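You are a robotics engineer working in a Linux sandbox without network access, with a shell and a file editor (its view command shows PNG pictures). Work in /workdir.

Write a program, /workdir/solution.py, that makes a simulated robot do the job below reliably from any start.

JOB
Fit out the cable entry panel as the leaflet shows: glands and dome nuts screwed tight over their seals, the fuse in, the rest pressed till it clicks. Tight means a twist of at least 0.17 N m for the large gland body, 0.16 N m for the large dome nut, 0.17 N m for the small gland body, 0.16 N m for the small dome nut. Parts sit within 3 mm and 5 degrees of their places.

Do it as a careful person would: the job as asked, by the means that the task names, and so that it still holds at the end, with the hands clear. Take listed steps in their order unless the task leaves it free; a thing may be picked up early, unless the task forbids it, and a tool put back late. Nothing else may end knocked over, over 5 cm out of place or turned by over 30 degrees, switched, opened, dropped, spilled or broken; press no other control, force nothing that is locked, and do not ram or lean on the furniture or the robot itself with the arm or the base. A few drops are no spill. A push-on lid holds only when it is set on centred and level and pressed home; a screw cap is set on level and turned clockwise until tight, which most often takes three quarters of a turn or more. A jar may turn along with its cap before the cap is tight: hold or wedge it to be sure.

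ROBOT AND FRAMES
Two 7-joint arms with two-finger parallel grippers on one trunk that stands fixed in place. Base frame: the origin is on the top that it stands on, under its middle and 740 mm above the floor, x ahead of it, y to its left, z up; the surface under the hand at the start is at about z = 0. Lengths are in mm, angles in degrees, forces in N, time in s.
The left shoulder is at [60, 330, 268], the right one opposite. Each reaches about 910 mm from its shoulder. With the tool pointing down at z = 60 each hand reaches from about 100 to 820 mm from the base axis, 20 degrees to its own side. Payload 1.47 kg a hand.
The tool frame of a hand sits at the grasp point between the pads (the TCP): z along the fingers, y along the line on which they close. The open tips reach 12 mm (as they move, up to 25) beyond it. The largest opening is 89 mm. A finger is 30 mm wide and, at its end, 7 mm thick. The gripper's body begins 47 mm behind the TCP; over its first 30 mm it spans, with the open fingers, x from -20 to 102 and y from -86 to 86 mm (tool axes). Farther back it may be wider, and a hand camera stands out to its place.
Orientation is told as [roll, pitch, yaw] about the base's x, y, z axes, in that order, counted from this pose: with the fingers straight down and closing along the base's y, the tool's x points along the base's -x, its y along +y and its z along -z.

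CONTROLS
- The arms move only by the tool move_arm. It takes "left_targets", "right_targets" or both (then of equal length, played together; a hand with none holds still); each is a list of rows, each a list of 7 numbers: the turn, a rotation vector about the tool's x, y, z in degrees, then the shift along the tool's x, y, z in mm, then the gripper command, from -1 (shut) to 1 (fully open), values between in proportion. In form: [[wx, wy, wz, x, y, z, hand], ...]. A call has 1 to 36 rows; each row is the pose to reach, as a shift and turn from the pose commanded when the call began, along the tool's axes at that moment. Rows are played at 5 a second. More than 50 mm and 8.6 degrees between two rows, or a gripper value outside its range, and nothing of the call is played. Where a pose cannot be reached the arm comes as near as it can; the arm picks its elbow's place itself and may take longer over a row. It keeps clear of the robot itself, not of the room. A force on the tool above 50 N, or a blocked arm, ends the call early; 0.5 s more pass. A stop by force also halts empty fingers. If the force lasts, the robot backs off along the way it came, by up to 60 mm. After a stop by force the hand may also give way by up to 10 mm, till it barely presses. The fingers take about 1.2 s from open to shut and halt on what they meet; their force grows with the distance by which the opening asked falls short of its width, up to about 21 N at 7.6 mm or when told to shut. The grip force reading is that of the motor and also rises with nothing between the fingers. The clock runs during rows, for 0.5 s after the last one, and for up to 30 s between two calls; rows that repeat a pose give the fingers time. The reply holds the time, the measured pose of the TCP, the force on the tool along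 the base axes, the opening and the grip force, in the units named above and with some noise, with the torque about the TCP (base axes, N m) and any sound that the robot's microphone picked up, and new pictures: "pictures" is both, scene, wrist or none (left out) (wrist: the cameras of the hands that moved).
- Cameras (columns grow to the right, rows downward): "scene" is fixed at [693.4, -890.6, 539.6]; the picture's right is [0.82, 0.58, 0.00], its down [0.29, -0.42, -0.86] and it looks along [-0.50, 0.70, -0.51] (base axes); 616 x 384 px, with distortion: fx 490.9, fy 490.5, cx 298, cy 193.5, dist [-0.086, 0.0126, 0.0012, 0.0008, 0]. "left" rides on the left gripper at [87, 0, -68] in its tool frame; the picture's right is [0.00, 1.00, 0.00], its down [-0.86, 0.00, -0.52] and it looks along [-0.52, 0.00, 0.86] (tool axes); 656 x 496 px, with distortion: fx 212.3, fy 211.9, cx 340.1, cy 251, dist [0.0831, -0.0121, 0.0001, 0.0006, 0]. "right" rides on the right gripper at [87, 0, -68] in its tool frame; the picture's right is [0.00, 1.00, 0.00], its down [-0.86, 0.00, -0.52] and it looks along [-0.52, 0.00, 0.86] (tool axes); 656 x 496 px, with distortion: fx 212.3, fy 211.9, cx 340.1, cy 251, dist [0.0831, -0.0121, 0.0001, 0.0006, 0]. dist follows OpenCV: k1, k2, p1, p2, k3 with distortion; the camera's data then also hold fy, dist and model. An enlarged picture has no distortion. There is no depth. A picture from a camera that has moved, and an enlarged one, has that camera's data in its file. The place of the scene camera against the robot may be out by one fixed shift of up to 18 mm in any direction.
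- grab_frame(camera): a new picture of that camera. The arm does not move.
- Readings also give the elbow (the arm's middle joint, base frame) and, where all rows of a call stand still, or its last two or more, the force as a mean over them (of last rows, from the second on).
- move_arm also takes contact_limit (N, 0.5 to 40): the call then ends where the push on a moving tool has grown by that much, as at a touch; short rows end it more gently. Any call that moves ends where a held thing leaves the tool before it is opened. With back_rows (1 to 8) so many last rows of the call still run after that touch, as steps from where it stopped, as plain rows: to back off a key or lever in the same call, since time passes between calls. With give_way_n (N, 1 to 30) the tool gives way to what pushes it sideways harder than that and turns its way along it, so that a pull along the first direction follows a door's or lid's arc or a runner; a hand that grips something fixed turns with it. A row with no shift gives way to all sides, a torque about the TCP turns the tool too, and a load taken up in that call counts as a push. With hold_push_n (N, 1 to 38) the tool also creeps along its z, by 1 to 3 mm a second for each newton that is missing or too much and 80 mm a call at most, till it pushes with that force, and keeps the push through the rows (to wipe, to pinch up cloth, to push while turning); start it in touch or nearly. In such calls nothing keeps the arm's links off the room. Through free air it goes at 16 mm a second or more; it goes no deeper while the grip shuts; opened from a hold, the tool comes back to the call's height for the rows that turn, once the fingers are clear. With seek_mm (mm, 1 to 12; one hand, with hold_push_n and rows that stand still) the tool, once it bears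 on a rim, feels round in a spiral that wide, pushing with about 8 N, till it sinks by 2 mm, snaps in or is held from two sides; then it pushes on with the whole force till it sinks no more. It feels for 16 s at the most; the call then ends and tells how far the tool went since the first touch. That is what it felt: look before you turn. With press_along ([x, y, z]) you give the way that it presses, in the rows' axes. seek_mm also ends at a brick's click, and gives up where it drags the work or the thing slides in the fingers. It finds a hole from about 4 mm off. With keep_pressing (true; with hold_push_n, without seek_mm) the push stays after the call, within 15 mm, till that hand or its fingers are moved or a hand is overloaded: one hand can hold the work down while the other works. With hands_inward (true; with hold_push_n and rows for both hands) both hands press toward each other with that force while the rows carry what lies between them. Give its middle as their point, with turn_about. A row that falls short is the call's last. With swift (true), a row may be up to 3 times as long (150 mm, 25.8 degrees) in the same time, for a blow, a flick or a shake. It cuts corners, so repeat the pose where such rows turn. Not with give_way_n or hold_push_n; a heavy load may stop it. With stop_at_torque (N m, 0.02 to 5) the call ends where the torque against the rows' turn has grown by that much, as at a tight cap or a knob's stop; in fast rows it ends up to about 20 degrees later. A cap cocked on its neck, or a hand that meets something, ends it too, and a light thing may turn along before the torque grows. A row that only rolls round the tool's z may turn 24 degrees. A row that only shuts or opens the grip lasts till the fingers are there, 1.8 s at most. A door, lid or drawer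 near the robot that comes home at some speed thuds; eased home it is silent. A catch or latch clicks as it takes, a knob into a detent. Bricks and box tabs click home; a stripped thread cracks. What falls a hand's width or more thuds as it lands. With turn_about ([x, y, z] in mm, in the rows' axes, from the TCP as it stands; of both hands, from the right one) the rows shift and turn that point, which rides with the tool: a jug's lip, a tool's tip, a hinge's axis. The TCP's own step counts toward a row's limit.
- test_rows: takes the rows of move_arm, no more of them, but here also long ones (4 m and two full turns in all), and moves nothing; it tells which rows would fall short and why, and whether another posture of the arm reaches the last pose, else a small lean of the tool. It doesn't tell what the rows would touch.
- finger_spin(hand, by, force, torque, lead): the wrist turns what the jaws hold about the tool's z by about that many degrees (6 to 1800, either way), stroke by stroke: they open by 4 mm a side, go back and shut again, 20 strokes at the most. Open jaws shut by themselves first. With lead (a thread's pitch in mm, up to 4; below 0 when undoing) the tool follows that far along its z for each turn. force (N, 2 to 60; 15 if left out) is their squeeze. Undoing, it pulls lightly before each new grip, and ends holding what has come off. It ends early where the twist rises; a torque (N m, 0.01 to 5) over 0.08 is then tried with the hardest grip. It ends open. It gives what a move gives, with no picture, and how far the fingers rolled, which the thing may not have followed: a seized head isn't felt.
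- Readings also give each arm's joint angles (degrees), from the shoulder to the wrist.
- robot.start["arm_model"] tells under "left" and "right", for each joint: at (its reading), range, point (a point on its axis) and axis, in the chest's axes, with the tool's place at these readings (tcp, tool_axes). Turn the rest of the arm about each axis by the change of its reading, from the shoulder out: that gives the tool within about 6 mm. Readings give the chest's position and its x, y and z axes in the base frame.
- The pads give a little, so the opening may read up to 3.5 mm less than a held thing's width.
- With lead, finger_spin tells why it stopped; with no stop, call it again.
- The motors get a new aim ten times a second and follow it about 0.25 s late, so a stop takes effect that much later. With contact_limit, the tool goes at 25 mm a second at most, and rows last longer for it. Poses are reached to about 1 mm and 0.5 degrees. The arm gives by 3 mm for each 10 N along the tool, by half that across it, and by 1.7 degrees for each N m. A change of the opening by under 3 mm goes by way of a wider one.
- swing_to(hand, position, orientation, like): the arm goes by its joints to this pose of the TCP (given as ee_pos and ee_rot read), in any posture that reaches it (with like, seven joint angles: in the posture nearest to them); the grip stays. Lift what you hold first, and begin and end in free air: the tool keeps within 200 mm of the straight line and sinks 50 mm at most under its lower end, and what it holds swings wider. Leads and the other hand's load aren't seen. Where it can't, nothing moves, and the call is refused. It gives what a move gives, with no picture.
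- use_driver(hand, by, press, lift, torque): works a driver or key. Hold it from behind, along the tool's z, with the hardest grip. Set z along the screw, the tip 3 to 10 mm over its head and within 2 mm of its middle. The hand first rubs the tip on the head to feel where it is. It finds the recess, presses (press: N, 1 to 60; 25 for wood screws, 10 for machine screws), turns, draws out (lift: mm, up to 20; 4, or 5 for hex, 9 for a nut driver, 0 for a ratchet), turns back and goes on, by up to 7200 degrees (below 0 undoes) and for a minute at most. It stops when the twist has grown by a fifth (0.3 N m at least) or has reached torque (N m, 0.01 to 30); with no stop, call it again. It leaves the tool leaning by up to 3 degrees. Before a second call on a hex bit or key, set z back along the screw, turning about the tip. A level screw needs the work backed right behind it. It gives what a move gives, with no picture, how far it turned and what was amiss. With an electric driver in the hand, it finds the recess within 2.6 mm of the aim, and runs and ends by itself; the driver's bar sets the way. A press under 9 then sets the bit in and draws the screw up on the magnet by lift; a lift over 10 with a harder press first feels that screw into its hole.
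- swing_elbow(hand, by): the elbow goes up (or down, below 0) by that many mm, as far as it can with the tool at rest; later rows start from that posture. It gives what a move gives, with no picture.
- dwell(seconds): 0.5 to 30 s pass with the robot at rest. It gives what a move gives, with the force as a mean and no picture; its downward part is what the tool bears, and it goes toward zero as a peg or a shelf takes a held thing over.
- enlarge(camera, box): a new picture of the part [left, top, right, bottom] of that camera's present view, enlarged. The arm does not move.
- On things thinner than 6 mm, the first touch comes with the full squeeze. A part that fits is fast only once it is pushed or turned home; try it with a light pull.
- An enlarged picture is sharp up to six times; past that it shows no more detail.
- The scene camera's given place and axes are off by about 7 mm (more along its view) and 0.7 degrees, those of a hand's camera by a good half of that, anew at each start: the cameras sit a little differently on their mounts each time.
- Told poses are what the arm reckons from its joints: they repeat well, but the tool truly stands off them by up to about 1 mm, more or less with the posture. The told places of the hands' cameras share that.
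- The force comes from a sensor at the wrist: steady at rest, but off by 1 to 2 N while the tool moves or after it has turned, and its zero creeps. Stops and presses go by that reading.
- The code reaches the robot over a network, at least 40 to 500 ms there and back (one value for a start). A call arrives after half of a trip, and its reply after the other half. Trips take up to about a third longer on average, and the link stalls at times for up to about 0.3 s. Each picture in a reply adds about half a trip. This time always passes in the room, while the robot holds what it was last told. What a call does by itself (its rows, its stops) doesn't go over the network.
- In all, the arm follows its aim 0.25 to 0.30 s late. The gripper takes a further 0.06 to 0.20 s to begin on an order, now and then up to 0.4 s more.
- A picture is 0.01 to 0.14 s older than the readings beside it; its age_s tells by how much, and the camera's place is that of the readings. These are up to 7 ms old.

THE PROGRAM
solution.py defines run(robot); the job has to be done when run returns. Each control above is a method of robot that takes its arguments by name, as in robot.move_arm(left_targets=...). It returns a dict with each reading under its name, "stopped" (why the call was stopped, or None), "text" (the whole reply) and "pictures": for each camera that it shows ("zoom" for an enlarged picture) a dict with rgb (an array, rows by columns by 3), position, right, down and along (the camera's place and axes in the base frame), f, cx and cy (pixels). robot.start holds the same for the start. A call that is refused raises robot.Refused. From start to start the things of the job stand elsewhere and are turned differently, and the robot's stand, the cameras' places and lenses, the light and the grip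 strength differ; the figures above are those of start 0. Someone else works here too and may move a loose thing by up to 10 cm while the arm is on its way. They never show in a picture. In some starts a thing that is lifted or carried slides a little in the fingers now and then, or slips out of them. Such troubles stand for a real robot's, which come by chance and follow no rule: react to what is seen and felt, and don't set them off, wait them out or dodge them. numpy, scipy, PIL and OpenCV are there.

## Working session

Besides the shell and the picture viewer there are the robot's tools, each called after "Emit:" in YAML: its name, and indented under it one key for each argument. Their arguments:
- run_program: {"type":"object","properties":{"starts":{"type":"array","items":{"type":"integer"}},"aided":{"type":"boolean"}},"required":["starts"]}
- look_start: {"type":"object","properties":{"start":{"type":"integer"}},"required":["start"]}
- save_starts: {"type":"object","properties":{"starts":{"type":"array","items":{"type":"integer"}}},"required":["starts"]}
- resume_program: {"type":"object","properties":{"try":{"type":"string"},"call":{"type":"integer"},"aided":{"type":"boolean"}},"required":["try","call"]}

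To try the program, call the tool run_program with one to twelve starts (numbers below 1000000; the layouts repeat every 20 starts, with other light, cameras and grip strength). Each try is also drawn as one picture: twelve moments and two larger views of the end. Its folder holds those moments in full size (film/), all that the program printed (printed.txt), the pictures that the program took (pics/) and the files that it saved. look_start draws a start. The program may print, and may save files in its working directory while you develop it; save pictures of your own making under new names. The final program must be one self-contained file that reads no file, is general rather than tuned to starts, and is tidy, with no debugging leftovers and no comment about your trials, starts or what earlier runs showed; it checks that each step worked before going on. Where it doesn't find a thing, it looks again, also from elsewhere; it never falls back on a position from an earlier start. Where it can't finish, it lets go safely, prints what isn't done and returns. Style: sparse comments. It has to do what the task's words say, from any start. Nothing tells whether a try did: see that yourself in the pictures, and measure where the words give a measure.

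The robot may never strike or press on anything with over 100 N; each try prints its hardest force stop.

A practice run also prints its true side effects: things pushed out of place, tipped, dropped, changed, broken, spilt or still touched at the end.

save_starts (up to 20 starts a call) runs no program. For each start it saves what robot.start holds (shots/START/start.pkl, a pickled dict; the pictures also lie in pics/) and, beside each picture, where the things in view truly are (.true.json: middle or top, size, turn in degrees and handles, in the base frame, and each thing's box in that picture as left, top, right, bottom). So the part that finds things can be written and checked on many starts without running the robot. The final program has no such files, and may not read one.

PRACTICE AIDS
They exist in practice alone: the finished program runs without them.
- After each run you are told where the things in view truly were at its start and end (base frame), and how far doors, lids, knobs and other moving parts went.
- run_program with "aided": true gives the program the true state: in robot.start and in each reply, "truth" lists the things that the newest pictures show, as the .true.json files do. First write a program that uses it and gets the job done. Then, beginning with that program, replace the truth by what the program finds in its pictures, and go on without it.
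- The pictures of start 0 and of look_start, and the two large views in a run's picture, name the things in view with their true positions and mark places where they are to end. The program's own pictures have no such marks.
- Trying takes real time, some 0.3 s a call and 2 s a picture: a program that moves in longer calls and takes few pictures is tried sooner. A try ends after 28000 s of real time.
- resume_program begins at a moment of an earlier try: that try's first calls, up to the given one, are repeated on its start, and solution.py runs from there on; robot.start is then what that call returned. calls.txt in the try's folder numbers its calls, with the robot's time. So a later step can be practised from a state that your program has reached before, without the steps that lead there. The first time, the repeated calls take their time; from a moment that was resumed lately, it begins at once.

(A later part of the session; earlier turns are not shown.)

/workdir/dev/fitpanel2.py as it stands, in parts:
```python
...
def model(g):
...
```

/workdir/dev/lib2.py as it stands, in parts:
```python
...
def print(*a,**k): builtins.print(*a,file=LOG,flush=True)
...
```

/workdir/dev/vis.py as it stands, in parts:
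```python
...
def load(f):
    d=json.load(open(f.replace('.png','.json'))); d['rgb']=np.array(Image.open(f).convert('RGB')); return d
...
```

```bash
cd /workdir; awk '$1>=195' runs/038_start369/log.txt | cut -c1-420 | awk '{k=$0; sub(/^[0-9]+ +/,"",k); gsub(/[0-9.]+/,"#",k); if (k==p) n++; else { if (n) print "   (+" n " alike)"; n=0; print } p=k }' | head -120 | cut -c1-400
```

```text
196    move 8  p[60.5,100.8,340.1] e[0.5,0.8,0.1] yaw269.7 F[1.1,0.1,0.5] M-0.03 o0.0 q7 -38.2  
196       J [170.3,52.2,-117.3,104.6,45.6,101.4,-38.2] [-146.0,-246.9,466.9]
203    move 23  p[412.7,-576.2,339.5] e[0.46,0.44,-0.5] yaw145.2 F[1.4,0.8,0.6] M-0.03 o0.0 q7 -15.8  
203       J [74.3,21.5,-121.0,108.0,18.2,83.9,-15.8] [125.1,-262.8,550.9]
203 rack <[506.29,-184.58,0.0] y141.0 t0.0> 0.93
203 stock 12 [[[500.0,2.0,0.0],1.1],[[547.0,-32.0,0.0],1.1],[[464.0,28.0,0.0],1.1]]
203   way to [471.4,-348.31,125.0] 0.0 at 339.92
208    move 12  p[471.7,-348.1,125.3] e[0.3,0.21,0.3] yaw177.6 F[1.4,0.7,0.5] M-0.03 o0.0 q7 -31.3  
208       J [88.7,33.7,-95.0,135.2,41.6,56.1,-31.3] [116.1,-172.9,514.0]
208  examine [558.31,-352.18,0.0] white grommet 0.92 
208   way to [180.4,24.65,125.0] 0.0 at 125.05
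214    move 13  p[181.0,25.6,124.8] e[0.6,0.95,-0.2] yaw251.4 F[1.0,0.5,0.4] M-0.03 o0.0 q7 -41.8  
214       J [167.4,50.7,-102.3,140.6,55.0,67.4,-41.8] [-142.9,-231.9,462.1]
214  examine [208.37,107.03,0.0] small dome nut 0.89 
214   way to [423.57,-211.54,129.0] 0.0 at 129.0
218    move 10  p[424.3,-212.0,128.7] e[0.73,-0.46,-0.3] yaw197.9 F[1.2,0.5,0.7] M-0.03 o0.0 q7 -35.6  
218       J [116.3,40.1,-102.6,140.1,46.7,60.3,-35.6] [26.0,-145.9,500.1]
218  examine [508.29,-186.58,4.0] small gland body 0.11 
218   way to [106.17,-118.45,125.0] 80.36 at 128.95
225    move 20  p[108.6,-117.3,126.8] e[2.43,1.15,1.8] yaw337.9 F[0.6,-0.1,0.4] M0.00 o0.0 q7 -145.3  
225       J [175.2,117.5,-120.1,163.4,68.8,125.1,-145.3] [-207.1,-262.1,156.0]
225  examine [25.48,-85.93,0.0] small gland body 0.77 
228    move 1  p[108.6,-117.3,126.7] e[0.0,0.0,-0.1] yaw337.9 F[0.7,-0.1,0.2] M-0.01 o41.5 q7 -145.3  
228       J [175.3,117.5,-120.1,163.4,68.9,125.1,-145.3] [-207.1,-262.1,156.0]
228    test: 16 right hand would fall short: row 1, 2, 3, 4, 5, 6, 7, 8, 9, 10, 11, 12, 13, 14, 15, 16 (row 1: joint 1, 2 at its end (1 is at the shoulder); short by 5.0 mm and 8.0 degrees; another posture of the arm reaches the last pose)
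   (+1 alike)
228    test: 16 right hand would fall short: row 5, 6, 7, 8, 9, 10, 11, 12, 13, 14, 15, 16 (row 5: joint 1, 2 at its end (1 is at the shoulder); short by 3.0 mm and 4.0 degrees; another posture of the arm reaches the last pose)
228    test: 16 right hand would fall short: row 6, 7, 8, 9, 10, 11, 12, 13, 14, 15, 16 (row 6: joint 1, 2 at its end (1 is at the shoulder); short by 3.0 mm and 4.0 degrees; another posture of the arm reaches the last pose)
228    test: 17 right hand would fall short: row 16, 17 (row 16: joint 1, 2 at its end (1 is at the shoulder); short by 80.0 mm and 0.0 degrees; another posture of the arm reaches the last pose)
   (+1 alike)
228   no way to [28.6,-87.44,67.2] -157.27 6
228    test: 8 right hand would fall short: row 1, 2, 3, 4, 5, 6, 7, 8 (row 1: joint 1, 2 at its end (1 is at the shoulder); short by 19.0 mm and 8.0 degrees; no clear posture reaches the last pose from here; it does with the tool turned by [8.0, -13.0, 0.0] degrees about the base axes)
   (+1 alike)
228    test: 9 right hand would fall short: row 3, 4, 5, 6, 7, 8, 9 (row 3: joint 1, 2 at its end (1 is at the shoulder); short by 10.0 mm and 4.0 degrees; no clear posture reaches the last pose from here; it does with the tool turned by [8.0, -13.0, 0.0] degrees about the base axes)
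   (+1 alike)
228    test: 10 right hand would fall short: row 6, 7, 8, 9, 10 (row 6: joint 1, 2 at its end (1 is at the shoulder); short by 9.0 mm and 2.0 degrees; no clear posture reaches the last pose from here; it does with the tool turned by [8.0, -13.0, 0.0] degrees about the base axes)
228    test: 11 right hand would fall short: row 7, 8, 9, 10, 11 (row 7: the arm would meet the robot's body; short by 17.0 mm and 8.0 degrees; no clear posture reaches the last pose from here; it does with the tool turned by [8.0, -13.0, 0.0] degrees about the base axes)
228   no way to [28.6,-87.44,67.2] 22.73 6
235    move 1  p[108.5,-117.3,126.7] e[-0.1,0.0,-0.1] yaw337.9 F[0.8,0.0,0.2] M-0.01 o43.2 q7 -145.3  
235       J [175.3,117.5,-120.1,163.4,68.9,125.1,-145.3] [-207.1,-262.1,156.0]
235    test: 15 right hand would fall short: row 1, 2, 3, 4, 5, 6, 7, 8, 9, 10, 11, 12, 13, 14, 15 (row 1: joint 1, 2 at its end (1 is at the shoulder); short by 5.0 mm and 8.0 degrees; another posture of the arm reaches the last pose)
   (+1 alike)
235    test: 15 right hand would fall short: row 5, 6, 7, 8, 9, 10, 11, 12, 13, 14, 15 (row 5: joint 1, 2 at its end (1 is at the shoulder); short by 5.0 mm and 8.0 degrees; another posture of the arm reaches the last pose)
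235    test: 15 right hand would fall short: row 6, 7, 8, 9, 10, 11, 12, 13, 14, 15 (row 6: joint 1, 2 at its end (1 is at the shoulder); short by 6.0 mm and 12.0 degrees; another posture of the arm reaches the last pose)
235    test: 16 right hand would fall short: row 15, 16 (row 15: joint 1, 2 at its end (1 is at the shoulder); short by 80.0 mm and 0.0 degrees; another posture of the arm reaches the last pose)
   (+1 alike)
235   no way to [28.6,-87.44,67.2] -147.27 6
235    test: 5 right hand would fall short: row 1, 2, 3, 4, 5 (row 1: joint 1, 2 at its end (1 is at the shoulder); short by 44.0 mm and 7.0 degrees; another posture of the arm reaches the last pose)
   (+3 alike)
235    test: 8 right hand would fall short: row 5, 6, 7, 8 (row 5: joint 1, 2 at its end (1 is at the shoulder); short by 39.0 mm and 0.0 degrees; another posture of the arm reaches the last pose)
   (+1 alike)
235   no way to [28.6,-87.44,67.2] 72.73 6
235    test: 12 right hand would fall short: row 1, 2, 3, 4, 5, 6, 7, 8, 9, 10, 11, 12 (row 1: joint 1, 2 at its end (1 is at the shoulder); short by 10.0 mm and 16.0 degrees; another posture of the arm reaches the last pose)
   (+1 alike)
235    test: 13 right hand would fall short: row 5, 6, 7, 8, 9, 10, 11, 12, 13 (row 5: joint 1, 2 at its end (1 is at the shoulder); short by 7.0 mm and 12.0 degrees; another posture of the arm reaches the last pose)
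235    test: 13 right hand would fall short: row 6, 7, 8, 9, 10, 11, 12, 13 (row 6: joint 1, 2 at its end (1 is at the shoulder); short by 9.0 mm and 16.0 degrees; another posture of the arm reaches the last pose)
235    test: 14 right hand would fall short: row 13, 14 (row 13: joint 1, 2 at its end (1 is at the shoulder); short by 80.0 mm and 0.0 degrees; another posture of the arm reaches the last pose)
   (+1 alike)
235   no way to [28.6,-87.44,67.2] -107.27 6
235    test: 7 right hand would fall short: row 1, 2, 3, 4, 5, 6, 7 (row 1: joint 1, 2 at its end (1 is at the shoulder); short by 24.0 mm and 7.0 degrees; no clear posture reaches the last pose from here; it does with the tool turned by [15.0, -1.0, 0.0] degrees about the base axes)
   (+1 alike)
235    test: 8 right hand would fall short: row 3, 4, 5, 6, 7, 8 (row 3: joint 1, 2 at its end (1 is at the shoulder); short by 21.0 mm and 7.0 degrees; no clear posture reaches the last pose from here; it does with the tool turned by [15.0, -1.0, 0.0] degrees about the base axes)
   (+1 alike)
235    test: 9 right hand would fall short: row 5, 6, 7, 8, 9 (row 5: the arm would meet the robot's body; short by 20.0 mm and 3.0 degrees; no clear posture reaches the last pose from here; it does with the tool turned by [15.0, -1.0, 0.0] degrees about the base axes)
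   (+1 alike)
235   no way to [28.6,-87.44,67.2] 32.73 6
235    test: 11 right hand would fall short: row 7, 8, 9, 10, 11 (row 7: joint 1, 2 at its end (1 is at the shoulder); short by 9.0 mm and 2.0 degrees; no clear posture reaches the last pose from here; it does with the tool turned by [13.0, 27.0, 0.0] degrees about the base axes)
235    test: 12 right hand would fall short: row 9, 10, 11, 12 (row 9: joint 1, 2 at its end (1 is at the shoulder); short by 39.0 mm and 0.0 degrees; no clear posture reaches the last pose from here; it does with the tool turned by [13.0, 27.0, 0.0] degrees about the base axes)
   (+2 alike)
235    test: 15 right hand would fall short: row 11, 12, 13, 14, 15 (row 11: joint 1, 2 at its end (1 is at the shoulder); short by 12.0 mm and 0.0 degrees; no clear posture reaches the last pose from here; it does with the tool turned by [13.0, 27.0, 0.0] degrees about the base axes)
   (+1 alike)
235   no way to [28.6,-87.44,67.2] 12.73 6
250    move 1  p[108.5,-117.3,126.6] e[-0.1,0.0,-0.2] yaw337.9 F[0.3,-0.2,0.2] M-0.01 o45.2 q7 -145.3  
250       J [175.3,117.6,-120.1,163.4,68.9,125.1,-145.3] [-207.1,-262.1,156.0]
250    test: 14 right hand would fall short: row 1, 2, 3, 4, 5, 6, 7, 8, 9, 10, 11, 12, 13, 14 (row 1: joint 1, 2 at its end (1 is at the shoulder); short by 8.0 mm and 16.0 degrees; another posture of the arm reaches the last pose)
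   (+1 alike)
250    test: 15 right hand would fall short: row 5, 6, 7, 8, 9, 10, 11, 12, 13, 14, 15 (row 5: joint 1, 2 at its end (1 is at the shoulder); short by 3.0 mm and 4.0 degrees; another posture of the arm reaches the last pose)
250    test: 15 right hand would fall short: row 6, 7, 8, 9, 10, 11, 12, 13, 14, 15 (row 6: joint 1, 2 at its end (1 is at the shoulder); short by 4.0 mm and 4.0 degrees; another posture of the arm reaches the last pose)
250    test: 16 right hand would fall short: row 15, 16 (row 15: joint 1, 2 at its end (1 is at the shoulder); short by 80.0 mm and 0.0 degrees; another posture of the arm reaches the last pose)
   (+1 alike)
250   no way to [28.6,-87.44,67.2] -137.27 6
250    test: 5 right hand would fall short: row 1, 2, 3, 4, 5 (row 1: joint 1, 2 at its end (1 is at the shoulder); short by 44.0 mm and 2.0 degrees; another posture of the arm reaches the last pose)
   (+3 alike)
250    test: 8 right hand would fall short: row 5, 6, 7, 8 (row 5: joint 1, 2 at its end (1 is at the shoulder); short by 39.0 mm and 0.0 degrees; another posture of the arm reaches the last pose)
   (+1 alike)
250   no way to [28.6,-87.44,67.2] 62.73 6
250    test: 13 right hand would fall short: row 1, 2, 3, 4, 5, 6, 7, 8, 9, 10, 11, 12, 13 (row 1: joint 1, 2 at its end (1 is at the shoulder); short by 9.0 mm and 16.0 degrees; another posture of the arm reaches the last pose)
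   (+1 alike)
250    test: 14 right hand would fall short: row 5, 6, 7, 8, 9, 10, 11, 12, 13, 14 (row 5: joint 1, 2 at its end (1 is at the shoulder); short by 5.0 mm and 8.0 degrees; another posture of the arm reaches the last pose)
250    test: 14 right hand would fall short: row 6, 7, 8, 9, 10, 11, 12, 13, 14 (row 6: joint 1, 2 at its end (1 is at the shoulder); short by 7.0 mm and 12.0 degrees; another posture of the arm reaches the last pose)
250    test: 15 right hand would fall short: row 14, 15 (row 14: joint 1, 2 at its end (1 is at the shoulder); short by 80.0 mm and 0.0 degrees; another posture of the arm reaches the last pose)
   (+1 alike)
250   no way to [28.6,-87.44,67.2] -117.27 6
250   no way to [28.6,-87.44,67.2] 42.73 0
250    test: 11 right hand would fall short: row 1, 2, 3, 4, 5, 6, 7, 8, 9, 10, 11 (row 1: joint 1, 2 at its end (1 is at the shoulder); short by 12.0 mm and 7.0 degrees; no clear posture reaches the last pose from here; it does with the tool turned by [9.0, 12.0, 0.0] degrees about the base axes)
   (+1 alike)
250    test: 12 right hand would fall short: row 4, 5, 6, 7, 8, 9, 10, 11, 12 (row 4: joint 1, 2 at its end (1 is at the shoulder); short by 7.0 mm and 4.0 degrees; no clear posture reaches the last pose from here; it does with the tool turned by [9.0, 12.0, 0.0] degrees about the base axes)
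250    test: 12 right hand would fall short: row 5, 6, 7, 8, 9, 10, 11, 12 (row 5: joint 1, 2 at its end (1 is at the shoulder); short by 12.0 mm and 7.0 degrees; no clear posture reaches the last pose from here; it does with the tool turned by [9.0, 12.0, 0.0] degrees about the base axes)
250    test: 12 right hand would fall short: row 8, 9, 10, 11, 12 (row 8: joint 1, 2 at its end (1 is at the shoulder); short by 14.0 mm and 3.0 degrees; no clear posture reaches the last pose from here; it does with the tool turned by [9.0, 12.0, 0.0] degrees about the base axes)
250    test: 14 right hand would fall short: row 11, 12, 13, 14 (row 11: joint 1, 2 at its end (1 is at the shoulder); short by 39.0 mm and 0.0 degrees; no clear posture reaches the last pose from here; it does with the tool turned by [9.0, 12.0, 0.0] degrees about the base axes)
250   no way to [28.6,-87.44,67.2] 2.73 6
265    move 1  p[108.5,-117.3,126.6] e[-0.1,0.0,-0.2] yaw337.9 F[0.3,-0.3,0.2] M-0.01 o40.3 q7 -145.3  
265       J [175.3,117.6,-120.0,163.4,68.9,125.1,-145.3] [-207.1,-262.1,156.0]
265    test: 16 right hand would fall short: row 1, 2, 3, 4, 5, 6, 7, 8, 9, 10, 11, 12, 13, 14, 15, 16 (row 1: joint 1, 2 at its end (1 is at the shoulder); short by 5.0 mm and 8.0 degrees; another posture of the arm reaches the last pose)
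   (+1 alike)
265    test: 16 right hand would fall short: row 5, 6, 7, 8, 9, 10, 11, 12, 13, 14, 15, 16 (row 5: joint 1, 2 at its end (1 is at the shoulder); short by 3.0 mm and 4.0 degrees; another posture of the arm reaches the last pose)
265    test: 16 right hand would fall short: row 6, 7, 8, 9, 10, 11, 12, 13, 14, 15, 16 (row 6: joint 1, 2 at its end (1 is at the shoulder); short by 3.0 mm and 4.0 degrees; another posture of the arm reaches the last pose)
265    test: 17 right hand would fall short: row 16, 17 (row 16: joint 1, 2 at its end (1 is at the shoulder); short by 80.0 mm and 0.0 degrees; another posture of the arm reaches the last pose)
   (+1 alike)
265   no way to [29.1,-88.31,67.2] -157.18 6
265    test: 16 right hand would fall short: row 1, 2, 3, 4, 5, 6, 7, 8, 9, 10, 11, 12, 13, 14, 15, 16 (row 1: joint 1, 2 at its end (1 is at the shoulder); short by 5.0 mm and 8.0 degrees; another posture of the arm reaches the last pose)
   (+1 alike)
265    test: 16 right hand would fall short: row 12, 13, 14, 15, 16 (row 12: joint 1, 2 at its end (1 is at the shoulder); short by 3.0 mm and 4.0 degrees; another posture of the arm reaches the last pose)
265    test: 16 right hand would fall short: row 13, 14, 15, 16 (row 13: joint 1, 2 at its end (1 is at the shoulder); short by 8.0 mm and 16.0 degrees; another posture of the arm reaches the last pose)
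   (+1 alike)
265    test: 17 right hand would fall short: row 15, 16, 17 (row 15: joint 1, 2 at its end (1 is at the shoulder); short by 2.0 mm and 3.0 degrees; another posture of the arm reaches the last pose)
265   no way to [31.24,-92.01,69.43] -156.79 6
265    test: 14 right hand would fall short: row 1, 2, 3, 4, 5, 6, 7, 8, 9, 10, 11, 12, 13, 14 (row 1: joint 1, 2 at its end (1 is at the shoulder); short by 10.0 mm and 7.0 degrees; no clear posture reaches the last pose from here; it does with the tool turned by [-7.0, -13.0, 0.0] degrees about the base axes)
   (+1 alike)
265    test: 15 right hand would fall short: row 4, 5, 6, 7, 8, 9, 10, 11, 12, 13, 14, 15 (row 4: joint 1, 2 at its end (1 is at the shoulder); short by 5.0 mm and 4.0 degrees; no clear posture reaches the last pose from here; it does with the tool turned by [-7.0, -13.0, 0.0] degrees about the base axes)
```

```bash
cd /workdir; awk '$1<=200' runs/038_start369/log.txt | grep -v "test:" | awk '/ J /{j=$3" "$4; if (j!=pj) {print m " || " j}; pj=j; next} /move/{m=$1" "$2" "$3" "$4" "$5; next} {print substr($0,1,150)}' | cut -c1-170 | awk 'NR<=48 || NR>=95' | head -100; python3 - <<'E'
import pickle
m=pickle.load(open('/workdir/runs/038_start369/model.pkl','rb'))
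for side in ('right','left'):
    print(side)
    r=m[side]
    for k,v in r.items():
        if isinstance(v,list) and isinstance(v[0],dict):
            for j in v: print('  ',j)
        else: print(' ',k,v)
E
```

```text
0 panel [342.01,-185.52,-45.0] 0.92
2 move 4 p[463.2,11.6,380.6] e[0.1,0.1,0.6] || [27.5,8.6,12.2,81.7,-1.9,89.8,-140.3] [139.0,276.0,549.9]
3 move 4 p[460.8,-374.9,380.4] e[0.2,-0.4,0.4] || [77.3,-37.6,-56.9,104.3,-31.1,97.3,-157.7] [67.9,-491.9,517.9]
7 move 13 p[318.4,126.0,780.2] e[-0.56,0.55,0.2] || [31.3,-51.6,3.1,116.7,12.2,25.2,-150.1] [-109.9,430.1,490.9]
10 move 1 p[460.8,-374.8,379.9] e[0.1,-0.1,-0.3] || [77.3,-37.6,-56.9,104.3,-31.1,97.3,-157.7] [68.9,-492.0,517.8]
16 move 24 p[483.1,-255.5,339.2] e[-0.37,-0.17,-0.8] || [52.7,-12.4,-37.9,108.8,-7.7,81.2,6.6] [71.9,-368.0,562.9]
19 move 9 p[306.5,22.8,340.1] e[-0.14,0.56,0.1] || [68.8,-9.8,-12.4,108.8,-2.2,80.6,1.9] [71.0,-333.1,565.0]
23 move 8 p[60.4,100.3,340.1] e[0.4,0.3,0.1] || [85.5,-9.5,4.0,108.7,0.7,80.8,-0.6] [57.1,-326.0,566.1]
30 move 23 p[411.5,-576.9,340.7] e[-0.74,-0.26,0.7] || [30.1,-18.8,-55.2,108.3,-15.5,83.0,13.5] [24.3,-400.1,554.9]
30 panel [327.69,-171.29,-45.0] 1.0
30 calibration [-0.24,2.26,3.08,-0.1,-0.51,-0.22,0.04,325.68,-166.68,-44.69] 1.0
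30 leaflet [502.02,3.71,-35.61] 0.7
30   way to [337.28,-118.05,135.0] -135.0 at 340.12
36 move 17 p[336.9,-118.1,135.6] e[-0.38,-0.05,0.6] || [25.3,-15.7,12.1,149.3,4.6,46.3,131.6] [28.1,-333.0,563.9]
36   way to [277.04,-155.08,135.0] -45.0 at 135.1
40 move 14 p[276.8,-154.8,135.4] e[-0.24,0.28,0.4] || [42.1,-31.4,-3.5,161.8,-2.1,49.7,46.5] [-18.2,-405.0,545.0]
40   way to [314.07,-215.32,135.0] 45.0 at 135.07
45 move 12 p[314.3,-215.6,134.6] e[0.23,-0.28,-0.4] || [49.5,-34.5,-26.8,161.4,-18.6,51.7,-30.4] [-4.9,-442.0,535.9]
45   way to [374.31,-178.29,135.0] 135.0 at 135.0
49 move 13 p[374.6,-178.3,134.6] e[0.29,-0.01,-0.4] || [77.2,-23.6,-51.2,148.2,-24.1,49.9,-116.2] [81.0,-424.1,550.0]
49 calibration [0.88,0.09,2.95,-0.4,-0.49,0.08,0.25,326.29,-168.58,-44.96] 0.88
49 rack <[506.29,-184.58,0.0] y141.0 t0.0> 0.93
49 ===== large gland body
49   way to [37.69,15.44,175.0] -89.05 at 175.0
57 move 22 p[37.4,15.2,174.5] e[-0.29,-0.24,-0.5] || [64.5,-22.8,28.0,146.0,12.9,55.1,78.6] [6.9,-383.0,556.0]
57  examine [124.41,22.49,0.0] large dome nut 0.85 
57   way to [46.02,-62.82,125.0] -108.98 at 174.92
61 move 6 p[46.0,-63.2,124.7] e[-0.02,-0.38,-0.3] || [66.4,-36.9,29.0,164.2,21.9,51.1,92.2] [-19.1,-447.1,530.1]
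61  examine [129.66,-86.78,0.0] large gland body 0.79 
65   way to [130.6,-87.57,66.03] -92.68 at 124.95
67 move 5 p[130.7,-87.9,66.2] e[0.1,-0.33,0.17] || [56.1,-26.8,22.3,171.3,17.4,35.0,80.4] [-6.1,-391.9,552.0]
67  grip [<[130.6,-87.57,34.62] y161.1 t0.0>,161.08,37.0,48.0,None] -92.68 [56.1,-26.8,22.3,171.3,17.4,35.0,80.4]
67  low 0.82 [-0.09,-0.04,0.33] 
69 move 2 p[130.9,-87.0,58.2] e[0.39,0.61,0.17] || [55.7,-24.4,23.0,171.6,17.6,32.3,81.0] [0.1,-382.0,555.1]
72 move 9 {contact_limit:6} p[130.7,-87.7,34.4] || [54.7,-17.3,24.4,172.3,17.3,24.5,81.3] [18.0,-351.9,562.2]
74 move 1 p[130.8,-87.8,34.4] e[0.22,-0.29,-0.25] || [54.7,-17.4,24.3,172.3,17.3,24.5,81.3] [18.0,-351.9,562.2]
75   way to [268.66,-105.58,89.16] 119.94 at 125.0
82 move 29 p[269.1,-105.9,89.2] e[0.44,-0.32,0.04] || [81.4,-21.0,-37.4,159.7,-20.2,39.1,-105.1] [81.9,-400.0,557.0]
82  in hand 0.84 [-0.43,-0.23,-0.35] [0.09,-0.31,-0.09] 
82  socket 0.71 [-0.17,-0.0,0.0] [-0.17,-0.0,0.0]
84 move 2 p[268.5,-105.2,82.6] e[0.21,0.16,0.78] || [81.8,-19.5,-37.8,160.1,-19.8,37.4,-105.2] [82.9,-393.1,558.0]
86 move 8 {contact_limit:4.5} p[268.5,-105.4,77.0] || [82.1,-18.3,-38.2,160.4,-19.4,35.9,-105.6] [85.1,-387.2,559.0]
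86  inserted 0.19 0
90 move 15 {stop_at_torque:0.5} p[269.2,-105.0,76.5] || [62.9,-15.4,-17.2,161.0,-8.4,33.8,6.3] [60.0,-363.1,563.9]
92 move 1 p[269.2,-105.0,76.4] e[-0.17,0.39,-0.15] || [62.9,-15.4,-17.2,161.0,-8.5,33.8,6.3] [60.0,-363.1,563.9]
94 move 7 p[269.1,-105.7,75.8] e[-0.27,-0.31,-0.75] || [80.8,-18.0,-37.1,160.7,-18.7,35.0,-106.6] [83.1,-385.2,560.1]
94  inspect 0.83 <[268.45,-106.0,41.92] y-12.8 t0.0> proud 4.92 
96 move 2 p[268.4,-105.3,76.4] e[-0.4,0.39,-0.14] || [80.7,-18.2,-36.9,160.8,-18.8,35.1,-106.3] [83.1,-386.1,560.1]

right
  at [75.65, -43.35, -63.65, 123.37, -38.57, 81.65, -153.46]
  range [[-175.0, 175.0], [-116.0, 118.0], [-175.0, 175.0], [-3.0, 181.0], [-175.0, 175.0], [-95.0, 178.0], [-175.0, 175.0]]
  point [[60.0, -330.0, 0.0], [60.0, -330.0, 0.0], [10.1, -524.8, 213.1], [59.9, -520.1, 229.1], [392.6, -408.1, 239.3], [392.6, -408.1, 239.3], [460.7, -374.4, 142.3]]
  axis [[0.0, 0.0, 1.0], [-0.9688, 0.2479, 0.0], [-0.1702, -0.665, 0.7272], [-0.2684, 0.7414, 0.6151], [0.8854, 0.4414, -0.1456], [-0.4464, 0.8948, -0.0022], [0.0007, -0.0022, -1.0]]
  slides [False, False, False, False, False, False, False]
  tcp [460.8, -374.7, -7.5]
  tool_axes [[-1.0, 0.0004, -0.0007], [0.0004, 1.0, -0.0022], [0.0007, -0.0022, -1.0]]
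left
  at [27.54, 7.05, 11.53, 100.51, -1.56, 72.53, -140.51]
  range [[-175.0, 175.0], [-116.0, 118.0], [-175.0, 175.0], [-3.0, 181.0], [-175.0, 175.0], [-95.0, 178.0], [-175.0, 175.0]]
  point [[60.0, 330.0, 0.0], [60.0, 330.0, 0.0], [91.9, 313.4, 290.8], [132.3, 280.5, 284.5], [403.9, 59.7, 255.9], [403.9, 59.7, 255.9], [462.8, 11.5, 159.0]]
  axis [[0.0, 0.0, -1.0], [0.4623, 0.8867, 0.0], [-0.1089, 0.0568, -0.9924], [0.6289, 0.7771, -0.0245], [-0.7371, 0.6059, 0.2994], [0.6354, 0.7722, 0.0015], [-0.0016, -0.0006, 1.0]]
  slides [False, False, False, False, False, False, False]
  tcp [463.0, 11.6, 9.2]
  tool_axes [[-1.0, -0.0007, -0.0016], [-0.0007, 1.0, 0.0006], [0.0016, 0.0006, -1.0]]
```

```bash
cd /workdir; for d in runs/030_* runs/028_* runs/033_* runs/035_*; do [ -f $d/log.txt ] && grep -h " grip \[" $d/log.txt | python3 -c "
import sys,re,json
rows=[json.loads(l[l.rindex('['):]) for l in sys.stdin]
print('$d'[5:], 'max|j3|', max(abs(r[2]) for r in rows), 'max|j2|', max(abs(r[1]) for r in rows), 'max|j5|', max(abs(r[4]) for r in rows), 'j3:', [round(r[2]) for r in rows][:22])
"; done | cut -c1-220
```

```text
030_start300 max|j3| 103.4 max|j2| 96.9 max|j5| 82.9 j3: [-52, -53, -103, -65, -99, 14, 10, 46, 4, 10, 7, -1, 20, 18]
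030_start301 max|j3| 155.2 max|j2| 47.1 max|j5| 59.8 j3: [73, 41, 64, 120, 113, 86, 75, 132, 155, 117, 145, 126, 136]
030_start302 max|j3| 132.0 max|j2| 97.1 max|j5| 82.3 j3: [57, 79, 2, -60, -56, -112, -31, -53, -127, -126, -121, -131, -132]
030_start303 max|j3| 128.8 max|j2| 42.8 max|j5| 53.0 j3: [65, 30, -39, -42, -48, -58, -129, -40, -22, -26, -29, -18]
030_start304 max|j3| 137.2 max|j2| 69.1 max|j5| 71.8 j3: [-48, -79, 46, 78, 121, 62, 53, 63, 80, 79, 132, 118, 137, 122]
030_start305 max|j3| 123.5 max|j2| 59.3 max|j5| 67.8 j3: [78, 48, 110, 124, 25, 36, 61, 34, -14, 26, 85, 60, 79]
030_start306 max|j3| 73.9 max|j2| 49.4 max|j5| 59.4 j3: [-40, 28, 6, -19, 74, 56, 26, -4, -11, 2, -12, 0, 1]
030_start307 max|j3| 118.2 max|j2| 45.8 max|j5| 59.6 j3: [68, 104, 110, 118, 115, 116, 103, 49, 37, 90, 65, 73]
030_start308 max|j3| 81.9 max|j2| 84.3 max|j5| 64.6 j3: [35, -68, -3, 82, 42, 38, 15, -9, 2, 31, 26, 40, 7]
030_start309 max|j3| 46.9 max|j2| 29.6 max|j5| 29.9 j3: [38, -23, -39, -43, 21, -8, -25, -47, -23, -31, -36, -32]
030_start310 max|j3| 110.5 max|j2| 44.1 max|j5| 58.9 j3: [40, 104, 109, 110, 47, 52, 101, 79, 56, 39, 43, 40, 44]
030_start311 max|j3| 63.1 max|j2| 40.9 max|j5| 51.2 j3: [3, -9, 63, -12, 53, 30, 40, 28, 46, 42, 40, 33, 36]
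028_start192 max|j3| 119.4 max|j2| 44.5 max|j5| 39.6 j3: [-5, 25, 2, 0, 5, 20, 3, 0, 20, 14, 20, 11, 29, 3, 0, 33, 119, 3, 8, 2, -4, -14]
028_start193 max|j3| 70.5 max|j2| 48.7 max|j5| 58.7 j3: [-31, -25, 70, 12, 21, 1, -1, -22, -7, -8, 0, -36, -19, -39, -33, 3, 21, -12, -2, -2, 7, 10]
028_start194 max|j3| 49.6 max|j2| 41.9 max|j5| 38.9 j3: [45, 11, -10, 10, 18, 2, -4, -14, 0, -12, -2, 20, 3, -50, -45, -12, -28, 22]
028_start195 max|j3| 114.1 max|j2| 60.8 max|j5| 62.0 j3: [89, 97, 100, 114, 8, 38, 27, 20, 58, 34, -8, 49, 38, 51, 56, 54, 66, 0, 85]
028_start196 max|j3| 123.7 max|j2| 45.1 max|j5| 47.4 j3: [36, -8, 4, 1, 7, 13, 47, 47, 124, 53, -29, -9, -14, -24, 4, 51, 30, 25, -38, -106, -105, -84]
028_start197 max|j3| 120.5 max|j2| 51.0 max|j5| 53.6 j3: [90, 53, 120, 43, 44, 56, 26, 22, 19, 52, 26, 4, 28, 1, 78, 34, 42, 13]
028_start198 max|j3| 120.0 max|j2| 76.6 max|j5| 66.4 j3: [-67, -25, -10, -18, -18, 0, 5, 14, 40, -1, -2, 45, 12, 49, 120, 72, 113, 71, 2, 8]
028_start199 max|j3| 119.8 max|j2| 73.1 max|j5| 75.4 j3: [-46, -41, -8, 5, 69, 120, 111, 36, 22, 28, 118, 95, 94, 1, 2, 9, 3, 12, 19, 28, -10, -11]
028_start201 max|j3| 119.2 max|j2| 53.5 max|j5| 62.6 j3: [82, 13, 26, 113, 119, 115, 80, 80, 58, 100, 59, 5, 48, 60, 34, 49, 30, -3, 20, 81]
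028_start205 max|j3| 108.5 max|j2| 63.0 max|j5| 61.9 j3: [78, 48, 47, -41, -60, -41, -28, -53, -49, -13, 18, 82, 108, 77]
028_start208 max|j3| 83.1 max|j2| 45.5 max|j5| 59.6 j3: [32, -18, -83, 16, -3, -23, 11, -6, -2, 4, -5, -23, -10, 18, 2, 1, -7, -2, 0, 19]
028_start211 max|j3| 52.1 max|j2| 40.4 max|j5| 43.5 j3: [17, 6, 26, 29, -52, -24, 19, 5, 12, -11, -1, 23, 5, -6, -6, -17, -31, -22, -25]
033_start322 max|j3| 111.2 max|j2| 28.4 max|j5| 32.2 j3: [-11, -7, -90, -44, -51, 4, -26, -44, -35, -48, -52, -111]
033_start330 max|j3| 116.6 max|j2| 58.7 max|j5| 68.2 j3: [44, 41, 99, 105, 103, 76, 113, 117, 96, 82, 50, 58, 73, -22, -7, -10, 13, 1]
033_start331 max|j3| 60.6 max|j2| 40.6 max|j5| 38.4 j3: [18, 9, 39, -18, 4, 39, 21, 26, 8, 21, 16, 46, 61, 0, -22, -13, -1, 0, -2, -14, -12, -6]
033_start332 max|j3| 101.6 max|j2| 79.1 max|j5| 74.6 j3: [-20, 54, 48, 93, 65, 102, -71, 9, 1, 0, -21, -22, -28, -38, -36, -36, -31, -34, 2, 2, 7, 2]
033_start333 max|j3| 69.3 max|j2| 70.8 max|j5| 57.9 j3: [-38, -45, 13, 15, -28, -19, -14, -25, -26, -40, -13, 6, 1, -19, -14, 0, 30, 66, -25, -13, 28, 62]
033_start334 max|j3| 119.0 max|j2| 44.2 max|j5| 40.8 j3: [45, 39, -18, -12, -17, -4, 45, 51, 119, 43, -21, 6, 15, 14, -32, 7, 2, 17, 0, 28, -12, -44]
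033_start335 max|j3| 66.4 max|j2| 40.3 max|j5| 42.0 j3: [-25, 14, 20, -14, -2, 4, 7, -12, 9, 24, 14, 50, 38, 66, 35, 5, 40, -11, 45]
033_start336 max|j3| 113.2 max|j2| 96.6 max|j5| 72.8 j3: [34, 42, 113, 64, 54, -71, 0, 18, 17, 48, 19, 42, 19, 3, 30, 1, -4, 8, 3, -44, -100, -92]
033_start337 max|j3| 107.0 max|j2| 46.5 max|j5| 55.7 j3: [89, 36, 98, 107, 105, 53, 1, 10, -7, 25, -1, 1, 3, 1, -39, -90, -54, 49]
033_start338 max|j3| 149.1 max|j2| 84.4 max|j5| 70.0 j3: [-70, -3, -109, -96, -9, -10, -2, 45, 113, 74, 110, 149, 73, -8, -3, 7, 21, 9, 16, 5]
033_start339 max|j3| 119.2 max|j2| 42.1 max|j5| 46.0 j3: [-48, -75, -41, 38, 17, -11, 31, 16, 1, 37, 23, 4, 9, 26, 45, 45, 52, 119, 42]
033_start340 max|j3| 65.9 max|j2| 51.8 max|j5| 52.8 j3: [-50, -3, 66, 16, 18, 14, 34, 36, -4, 2, 0, 14, -2, 7, 15, 13, 18, 0, 1, 5]
035_start332 max|j3| 105.8 max|j2| 38.6 max|j5| 54.6 j3: [-20, 49, 41, 47, 89, 106, 45, 33, 33, 1, 25, 45, 34, 42, 33, 18, 24, 0]
035_start333 max|j3| 68.2 max|j2| 81.2 max|j5| 52.8 j3: [-33, -68, -63, 36, -20, -29, 1, 45, 55, 4, -21, -22, -39, -11, 17, -5, -11, -3, -1, 12, 14, -1]
035_start335 max|j3| 59.7 max|j2| 39.4 max|j5| 48.0 j3: [-25, -9, 22, 14, 60, 47, 28, 0, 2, 7, 5, 42, 23, 15, 11, 27, 58, 26, 40]
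035_start347 max|j3| 62.0 max|j2| 47.5 max|j5| 48.8 j3: [62, -19, -19, -4, -12, -4, -13, 7, -48, -52, -49, 2, 22, 32, 17, 3, 36, 36, 0, 2, 14, -3]
035_start348 max|j3| 82.6 max|j2| 76.0 max|j5| 76.5 j3: [18, -51, -83, 57, 34, 30, -6, 4, 34, 28, 43, 62]
035_start349 max|j3| 91.7 max|j2| 41.3 max|j5| 56.3 j3: [57, 54, -42, -92, -5, -6, -3, 18, -10, -25, -44, -18, -28, -43, -1, 18, 20]
035_start350 max|j3| 80.0 max|j2| 53.9 max|j5| 61.9 j3: [43, 77, 80, 77, 62, 38, 0, 6, 15, 22, 23, 52, 47, -2, 3, -2, 30, 39, 22, 27]
035_start351 max|j3| 143.9 max|j2| 56.6 max|j5| 56.4 j3: [19, 10, 64, -12, -1, 1, 46, 113, 144, 67, 62, 123, 64, 43, 52, 3, 2, -11]
```

```bash
cd /workdir; awk '$1>=140 && $1<=200' runs/038_start369/log.txt | grep -v "test:" | awk '/ J /{j=$3" "$4; if (j!=pj) {print m " || " j}; pj=j; next} /move/{m=$1" "$2" "$3" "$4; next} {print substr($0,1,170)}' | cut -c1-190 | tail -32; echo ....; awk '$1>=266' runs/038_start369/log.txt | grep -v -E "test:|no way" | awk '/ J /{j=$3" "$4; if (j!=pj) {print m " || " j}; pj=j; next} /move/{m=$1" "$2" "$3" "$4; next} {print substr($0,1,170)}' | cut -c1-190 | head -20; cat src/g_table.py | sed -n 1,75p
```

```text
146 move 35 {stop_at_torque:0.25} || [44.6,-14.1,2.7,161.2,1.2,32.9,115.7] [43.8,-343.0,565.0]
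147 move 1 p[268.8,-105.7,72.5] || [44.7,-14.1,2.6,161.2,1.2,32.9,115.1] [43.8,-343.0,565.0]
151 move 12 p[268.7,-105.6,72.4] || [78.9,-16.8,-35.0,160.9,-17.1,33.9,-111.7] [80.9,-377.9,561.0]
151  inspect 0.82 <[268.74,-105.65,38.12] y110.5 t0.0> proud 1.12 
153 move 2 p[268.8,-105.5,73.4] || [78.7,-16.9,-34.7,160.9,-17.1,34.2,-111.0] [80.9,-379.0,561.1]
158 move 3 p[268.8,-105.4,73.4] || [78.6,-16.9,-34.6,160.9,-17.0,34.2,-110.6] [80.9,-379.0,561.1]
159 move 3 p[268.8,-105.4,73.4] || [78.4,-16.9,-34.4,160.9,-16.9,34.2,-109.7] [79.9,-378.9,561.0]
161 move 3 p[268.8,-105.4,73.4] || [78.3,-16.9,-34.2,160.9,-16.8,34.1,-108.8] [79.9,-378.9,561.0]
163 move 3 p[268.8,-105.4,73.4] || [78.1,-16.8,-34.0,160.9,-16.7,34.1,-107.9] [80.1,-378.0,561.1]
164 move 3 p[268.7,-105.4,73.4] || [78.0,-16.8,-33.9,160.9,-16.7,34.1,-107.3] [80.1,-378.0,561.1]
166 move 1 p[268.7,-105.4,73.3] || [77.8,-16.7,-33.7,160.9,-16.6,34.1,-106.4] [78.8,-378.1,561.2]
167 move 3 p[269.0,-105.6,106.8] || [76.1,-23.5,-31.1,159.0,-17.7,42.6,-105.1] [68.1,-410.0,555.1]
167 ===== small gland body
167   way to [293.11,124.21,125.0] 128.49 at 125.0
170 move 8 p[292.1,124.4,124.2] || [90.1,16.8,-28.8,116.0,10.5,49.9,-136.0] [85.1,-201.1,535.3]
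170  examine [207.8,107.13,0.0] small dome nut 0.88 
170   way to [617.25,-416.11,125.0] 141.26 at 125.0
176 move 16 p[617.5,-415.7,125.0] || [32.1,33.7,-48.9,101.2,29.4,58.8,-160.6] [243.0,-262.2,493.1]
176  examine [558.5,-351.95,0.0] white grommet 0.92 
176   way to [423.57,-211.54,129.0] 0.0 at 129.0
182 move 17 p[424.1,-210.8,128.7] || [117.2,37.9,-102.7,140.2,44.4,58.7,-33.7] [27.0,-154.9,506.1]
182  examine [508.29,-186.58,4.0] small gland body 0.11 
186 move 6 p[423.8,-210.9,339.7] || [121.9,40.5,-126.7,115.2,31.3,91.6,-29.7] [8.0,-166.0,510.9]
187 move 1 p[423.9,-211.0,339.7] || [121.8,40.5,-126.6,115.2,31.3,91.7,-29.6] [8.0,-166.0,510.9]
189 move 3 p[483.3,-254.4,339.6] || [108.1,30.6,-116.4,107.5,27.0,87.3,-23.2] [64.8,-193.0,531.9]
193 move 9 p[306.8,23.4,340.1] || [141.3,43.9,-115.5,105.6,38.8,95.3,-33.1] [-56.1,-176.0,495.1]
196 move 8 p[60.5,100.8,340.1] || [170.3,52.2,-117.3,104.6,45.6,101.4,-38.2] [-146.0,-246.9,466.9]
....
283 move 24 p[50.4,-88.5,69.7] || [172.1,102.8,-104.0,161.8,86.3,130.8,13.0] [-218.9,-240.0,216.0]
283  grip [<[52.01,-87.4,33.66] y-179.9 t25.0>,-179.9,30.0,40.0,25.0] -91.78 [172.1,102.8,-104.0,161.8,86.3,130.8,13.0]
283  low 0.77 [0.21,0.26,-0.34] 
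285 move 2 p[51.5,-87.4,61.8] || [172.6,102.7,-102.0,162.0,88.3,130.0,13.2] [-219.0,-242.1,214.1]
288 move 11 {contact_limit:6} || [175.3,98.4,-94.5,163.2,94.4,123.5,14.6] [-225.2,-254.0,229.0]
290 move 1 p[51.8,-87.4,32.5] || [175.3,98.4,-94.5,163.2,94.3,123.5,14.6] [-225.2,-254.0,229.0]
291 move 1 p[51.8,-87.4,32.5] || [175.3,98.4,-94.5,163.2,94.4,123.5,14.6] [-225.2,-254.0,229.0]
291 ===== small gland body
291   way to [357.96,-470.08,44.23] -85.98 at 190.0
308 move 24 p[356.5,-470.5,42.8] || [48.3,31.9,-86.0,147.5,65.6,65.1,23.2] [204.0,-247.0,515.0]
311 move 17 {contact_limit:4.5} || [45.3,32.4,-82.3,147.3,67.3,64.2,21.9] [212.0,-250.9,511.9]
311  set down <[357.96,-470.08,32.23] y68.8 t25.0> 25.0 [-1.36,-0.52,-0.13] [45.3,32.4,-82.3,147.3,67.3,64.2,21.9]
313 move 1 p[356.6,-470.5,32.1] || [45.3,32.3,-82.2,147.3,67.3,64.2,21.9] [210.9,-251.0,512.1]
314 move 3 p[356.3,-470.5,86.9] || [60.1,32.2,-101.0,147.2,59.5,70.5,28.2] [177.7,-227.0,520.9]
317 move 7 p[356.5,-471.5,340.0] || [71.5,40.0,-135.5,120.6,43.7,109.2,42.9] [145.8,-190.1,517.2]
317   way to [397.7,-367.45,125.0] -104.84 at 340.0
320 move 10 p[397.1,-367.9,125.1] || [88.7,77.6,-107.6,145.3,68.5,89.4,52.8] [116.0,-48.1,346.9]
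320  examine [366.29,-448.58,0.0] small gland body 0.85 
320   way to [360.87,-462.57,125.02] -87.4 at 125.02
324 move 4 p[360.7,-462.7,125.0] || [75.0,72.8,-108.3,147.6,65.6,84.9,36.9] [178.9,-77.0,370.2]


# ---------------------------------------------------------------- what stands on the table

CELL = 2.0
RACK = Shape(prism(0, 16, rectangle(60, 20)), period=180)
SOCKETS = ([-40, 0, 4], [0, 0, 4], [40, 0, 4])


class Thing:
    """A loose thing as seen from high up, with the parts that it has turned out not to be."""

    def __init__(self, foot, radius, tone, doubt, stray=False):
        self.foot, self.radius, self.tone, self.doubt, self.stray = foot, radius, tone, doubt, stray
        self.racked = 0 < foot[2] < 10
        self.is_not = set()

    def box(self):
        return column(level(self.foot), self.radius + 3, 37 if self.racked or self.stray else 32)

    def unlike(self, part):
        colour = tone_gap(self.tone, part.tone)
        size = 0 if self.racked else abs(self.radius - 0.45 * part.shape.across(0)) / 6
        standing = colour + size + (self.racked != is_racked(part))
        # A thing that was not there before may have fallen and lie in any way.
        return self.doubt + (min(standing, 0.5 + min(colour, 3) / 2) if self.stray else standing)


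def is_racked(part):
    return part.shape.height > 30.5


def tone_gap(a, b):
    return np.linalg.norm(np.subtract(a, b) / [0.5, 0.25, 0.25])


def rack_box(rack):
    return block(rack, [-60, -20, 0], [60, 20, 15.8])


def shroud(box):
    """Points all round a box."""
    ring = polygon(1, 24) @ turn("z", 7.5)[:2, :2]
    ring = box.rounding * ring + np.sign(ring) * (box.half[:2] - box.rounding)
    return box.pose(np.vstack([at_height(ring, z) for z in np.linspace(-1, 1, 12) * box.half[2]]))


def blind(view, boxes):
    """A picture that is NaN where the boxes are in the way, and 0 elsewhere."""
    mask = np.zeros(view.size[::-1], np.uint8)
    for box in boxes:
        pixels = view.project(shroud(box))
        pixels = pixels[np.isfinite(pixels).all(1)]
        if len(pixels) > 2:
            cv2.fillConvexPoly(mask, cv2.convexHull(np.clip(pixels, -3000, 3000).astype(np.int32)), 1)
    return np.where(cv2.dilate(mask, np.ones((3, 3))), np.nan, 0).astype(np.float32)


def disc(radius):
    return cv2.getStructuringElement(cv2.MORPH_ELLIPSE, (2 * round(radius / CELL) + 1,) * 2)


def find_rack(taken, places):
    """The block with three sockets: the best match of its rectangle in the map of taken places."""
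    offsets = at_height(grid(*[np.arange(-37, 38) * CELL] * 2), 0)
    best, best_score = None, 0.6
    for yaw in np.arange(0, 180, 3.0):
        gap = distance(block(level([0, 0, 0], yaw), [-60, -20, -99], [60, 20, 99]), offsets).reshape(75, 75)
        inside, border = gap < -1, (gap > 1) & (gap < 11)
        scores = cv2.filter2D(taken, -1, (inside / inside.sum() - border / border.sum()).astype(np.float32))
        if scores.max() > best_score:
            best, best_score = level(places[peak_of(scores)] * [1, 1, 0], yaw), scores.max()
    trace("rack", best, best_score)
    return best
```

```bash
cd /workdir; grep -h "   swing" runs/03[345]_*/log.txt | cut -c1-110 | awk 'NR%4==0' | head -12; grep -h "   swing" runs/0*/log.txt | wc -l; mkdir -p dev; cat > dev/fk.py <<'E'
import pickle, numpy as np, glob, json
from scipy.spatial.transform import Rotation as Ro
M=pickle.load(open('/workdir/runs/038_start369/model.pkl','rb'))
def fk(side,q):
    m=M[side]; R=np.eye(3); t=np.zeros(3); J=[]
    for a,p,ax,v in zip(m['at'],m['point'],m['axis'],q):
        ax=np.array(ax)/np.linalg.norm(ax); p=np.array(p)
        J.append((R@p+t,R@ax))
        r=Ro.from_rotvec(ax*np.radians(v-a)).as_matrix()
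        t=t+R@(p-r@p); R=R@r
    p=R@np.array(m['tcp'])+t; T=R@np.array(m['tool_axes']).T
    return p+[0,0,268],T,np.array([np.r_[np.cross(ax,p-c)/300,ax] for c,ax in J]).T
def move(side,q,goal,n=60):
    q=np.array(q,float); p0,T0,_=fk(side,q)
    for s in np.linspace(0,1,n):
        for _ in range(3):
            p,T,J=fk(side,q); e=np.r_[(p0+s*(goal-p0)-p)/300,Ro.from_matrix(T0@T.T).as_rotvec()]
            q+=np.degrees(J.T@np.linalg.solve(J@J.T+1e-5*np.eye(6),e))
    return q
def planar(side,az,r,z):
    sg=1 if side=='left' else -1
    q=np.array([-sg*az,-10,0,109,0,81,0.]); return move(side,q,np.array([60+r*np.cos(np.radians(az)),330*sg+r*np.sin(np.radians(az)),z]))
if __name__=='__main__':
    out=[]
    for f in glob.glob('/workdir/runs/03[035]_*/log.txt'):
        for l in open(f):
            if ' grip [' in l:
                q=json.loads(l[l.rindex('['):]); pos=np.array(json.loads(l[l.index('<')+1:l.index(']')+1]))
                if abs(q[2])<70 or ' t0.0>' not in l: continue
                side=min(('left','right'),key=lambda s:np.linalg.norm((fk(s,q)[0]-pos)[:2])); sg=1 if side=='left' else -1
                p=fk(side,q)[0]; q1=move(side,q,np.r_[p[:2],360]); az=np.degrees(np.arctan2(p[1]-330*sg,p[0]-60))
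                q2=planar(side,az,430,380); P=[fk(side,q1+s*(q2-q1)) for s in np.linspace(0,1,25)]
                pts=np.array([a[0] for a in P]); d=pts[-1]-pts[0]; u=np.clip((pts-pts[0])@d/(d@d),0,1)
                out.append([abs(q[2]),pts[:,2].min(),np.linalg.norm(pts-pts[0]-u[:,None]*d,axis=1).max(),max(np.degrees(np.arccos(-a[1][2,2])) for a in P)])
    out=np.array(out); print(len(out)); print('percentiles 0,5,50,95,100 of |j3|, min z, stray, tilt'); print(np.percentile(out,[0,5,50,95,100],axis=0).round())
E
python3 dev/fk.py
```

```text
742    swing [42.6,-9.3,0.7,105.4,0.0,83.7,-0.1] p[373.0,-35.0,359.9] e[-21.11,-19.8,19.77] yaw223.3 F[0.6,-0.
921    swing [-11.2,-9.1,-0.5,105.2,-0.2,83.9,0.3] p[481.3,-418.2,360.0] e[93.5,-19.44,20.03] yaw168.0 F[0.2,0
736    swing [-9.4,-9.1,0.2,105.0,0.0,84.2,0.0] p[484.0,398.8,360.3] e[-24.85,-4.53,20.07] yaw189.2 F[0.3,-0.4
49    swing [34.1,-9.1,1.5,105.2,0.2,84.0,-0.4] p[409.8,79.3,359.7] e[104.86,-75.42,19.68] yaw144.1 F[-0.8,0.1
359    swing [-34.0,-9.0,-1.9,105.0,-0.5,84.2,0.1] p[406.9,584.0,359.9] e[86.25,63.23,19.77] yaw216.0 F[-0.2,0
686    swing [3.4,-9.3,0.2,105.3,0.0,83.9,-0.2] p[488.7,302.9,359.9] e[-43.83,2.2,19.93] yaw176.3 F[-0.4,-0.4,
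958    swing [-8.6,-9.2,-1.3,105.2,-0.2,84.1,0.4] p[482.7,-404.4,360.0] e[-56.72,9.59,20.0] yaw169.8 F[-0.1,-0
891    swing [-22.2,-9.1,0.6,105.1,0.0,84.0,-0.1] p[459.7,-488.9,360.0] e[56.28,-22.52,19.9] yaw158.4 F[-0.8,0
1139    swing [-15.3,-9.1,-2.3,105.2,-0.4,83.8,0.5] p[470.0,-461.4,359.6] e[-15.03,5.14,19.63] yaw162.0 F[-2.7
286    swing [-20.9,-9.3,0.9,105.4,0.2,83.8,-0.1] p[464.2,-476.2,359.7] e[-33.28,12.65,19.67] yaw160.0 F[3.5,-
639    swing [-24.5,-9.2,3.8,105.3,0.8,83.9,-0.7] p[463.6,-478.4,359.8] e[75.01,-27.71,19.8] yaw159.9 F[2.8,-1
1186    swing [-10.0,-9.1,3.8,105.1,0.7,84.1,-0.9] p[487.8,-372.8,360.0] e[12.65,-1.41,20.07] yaw174.6 F[0.0,0
180
88
percentiles 0,5,50,95,100 of |j3|, min z, stray, tilt
[[ 70. 182.  14.  nan]
 [ 74. 234.  20.  nan]
 [104. 360.  59.  nan]
 [135. 360. 135.  nan]
 [155. 360. 191.  nan]]/workdir/dev/fk.py:34: RuntimeWarning: invalid value encountered in arccos
  out.append([abs(q[2]),pts[:,2].min(),np.linalg.norm(pts-pts[0]-u[:,None]*d,axis=1).max(),max(np.degrees(np.arccos(-a[1][2,2])) for a in P)])
```

```bash
cd /workdir; sed -e 's/q2=planar(side,az,430,380);/q2=planar(side,az,430,360); q1=move(side,q1,fk(side,q2)[0]+[0,0,-20]);/' -e 's/np.arccos(-a\[1\]\[2,2\])/np.arccos(min(1,-a[1][2,2]))/' dev/fk.py > dev/fk2.py; python3 dev/fk2.py; sed -i 's/np.arccos(-a\[1\]\[2,2\])/np.arccos(min(1,-a[1][2,2]))/' dev/fk.py; python3 dev/fk.py; grep -c "   swing" runs/03[345]_*/log.txt | awk -F: '{s+=$2} END {print s}'; grep -n "straighten\|is_contorted" src/*.py
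```

```text
88
percentiles 0,5,50,95,100 of |j3|, min z, stray, tilt
[[ 70. 204.  12.   2.]
 [ 74. 218.  16.   3.]
 [104. 340.  57.   7.]
 [135. 340. 129.  22.]
 [155. 340. 150.  26.]]
88
percentiles 0,5,50,95,100 of |j3|, min z, stray, tilt
[[ 70. 182.  14.   3.]
 [ 74. 234.  20.   4.]
 [104. 360.  59.   7.]
 [135. 360. 135.  21.]
 [155. 360. 191.  36.]]
63
src/g_arm.py:50:    def is_contorted(self):
src/h_cell.py:114:    def straighten(self):
src/h_cell.py:119:        if arm.is_contorted():
src/h_cell.py:125:        self.straighten()
src/h_cell.py:187:        self.straighten()
src/i_job.py:406:        self.straighten()
src/i_job.py:668:                if self.arm.is_contorted():
src/i_job.py:669:                    self.straighten()
```

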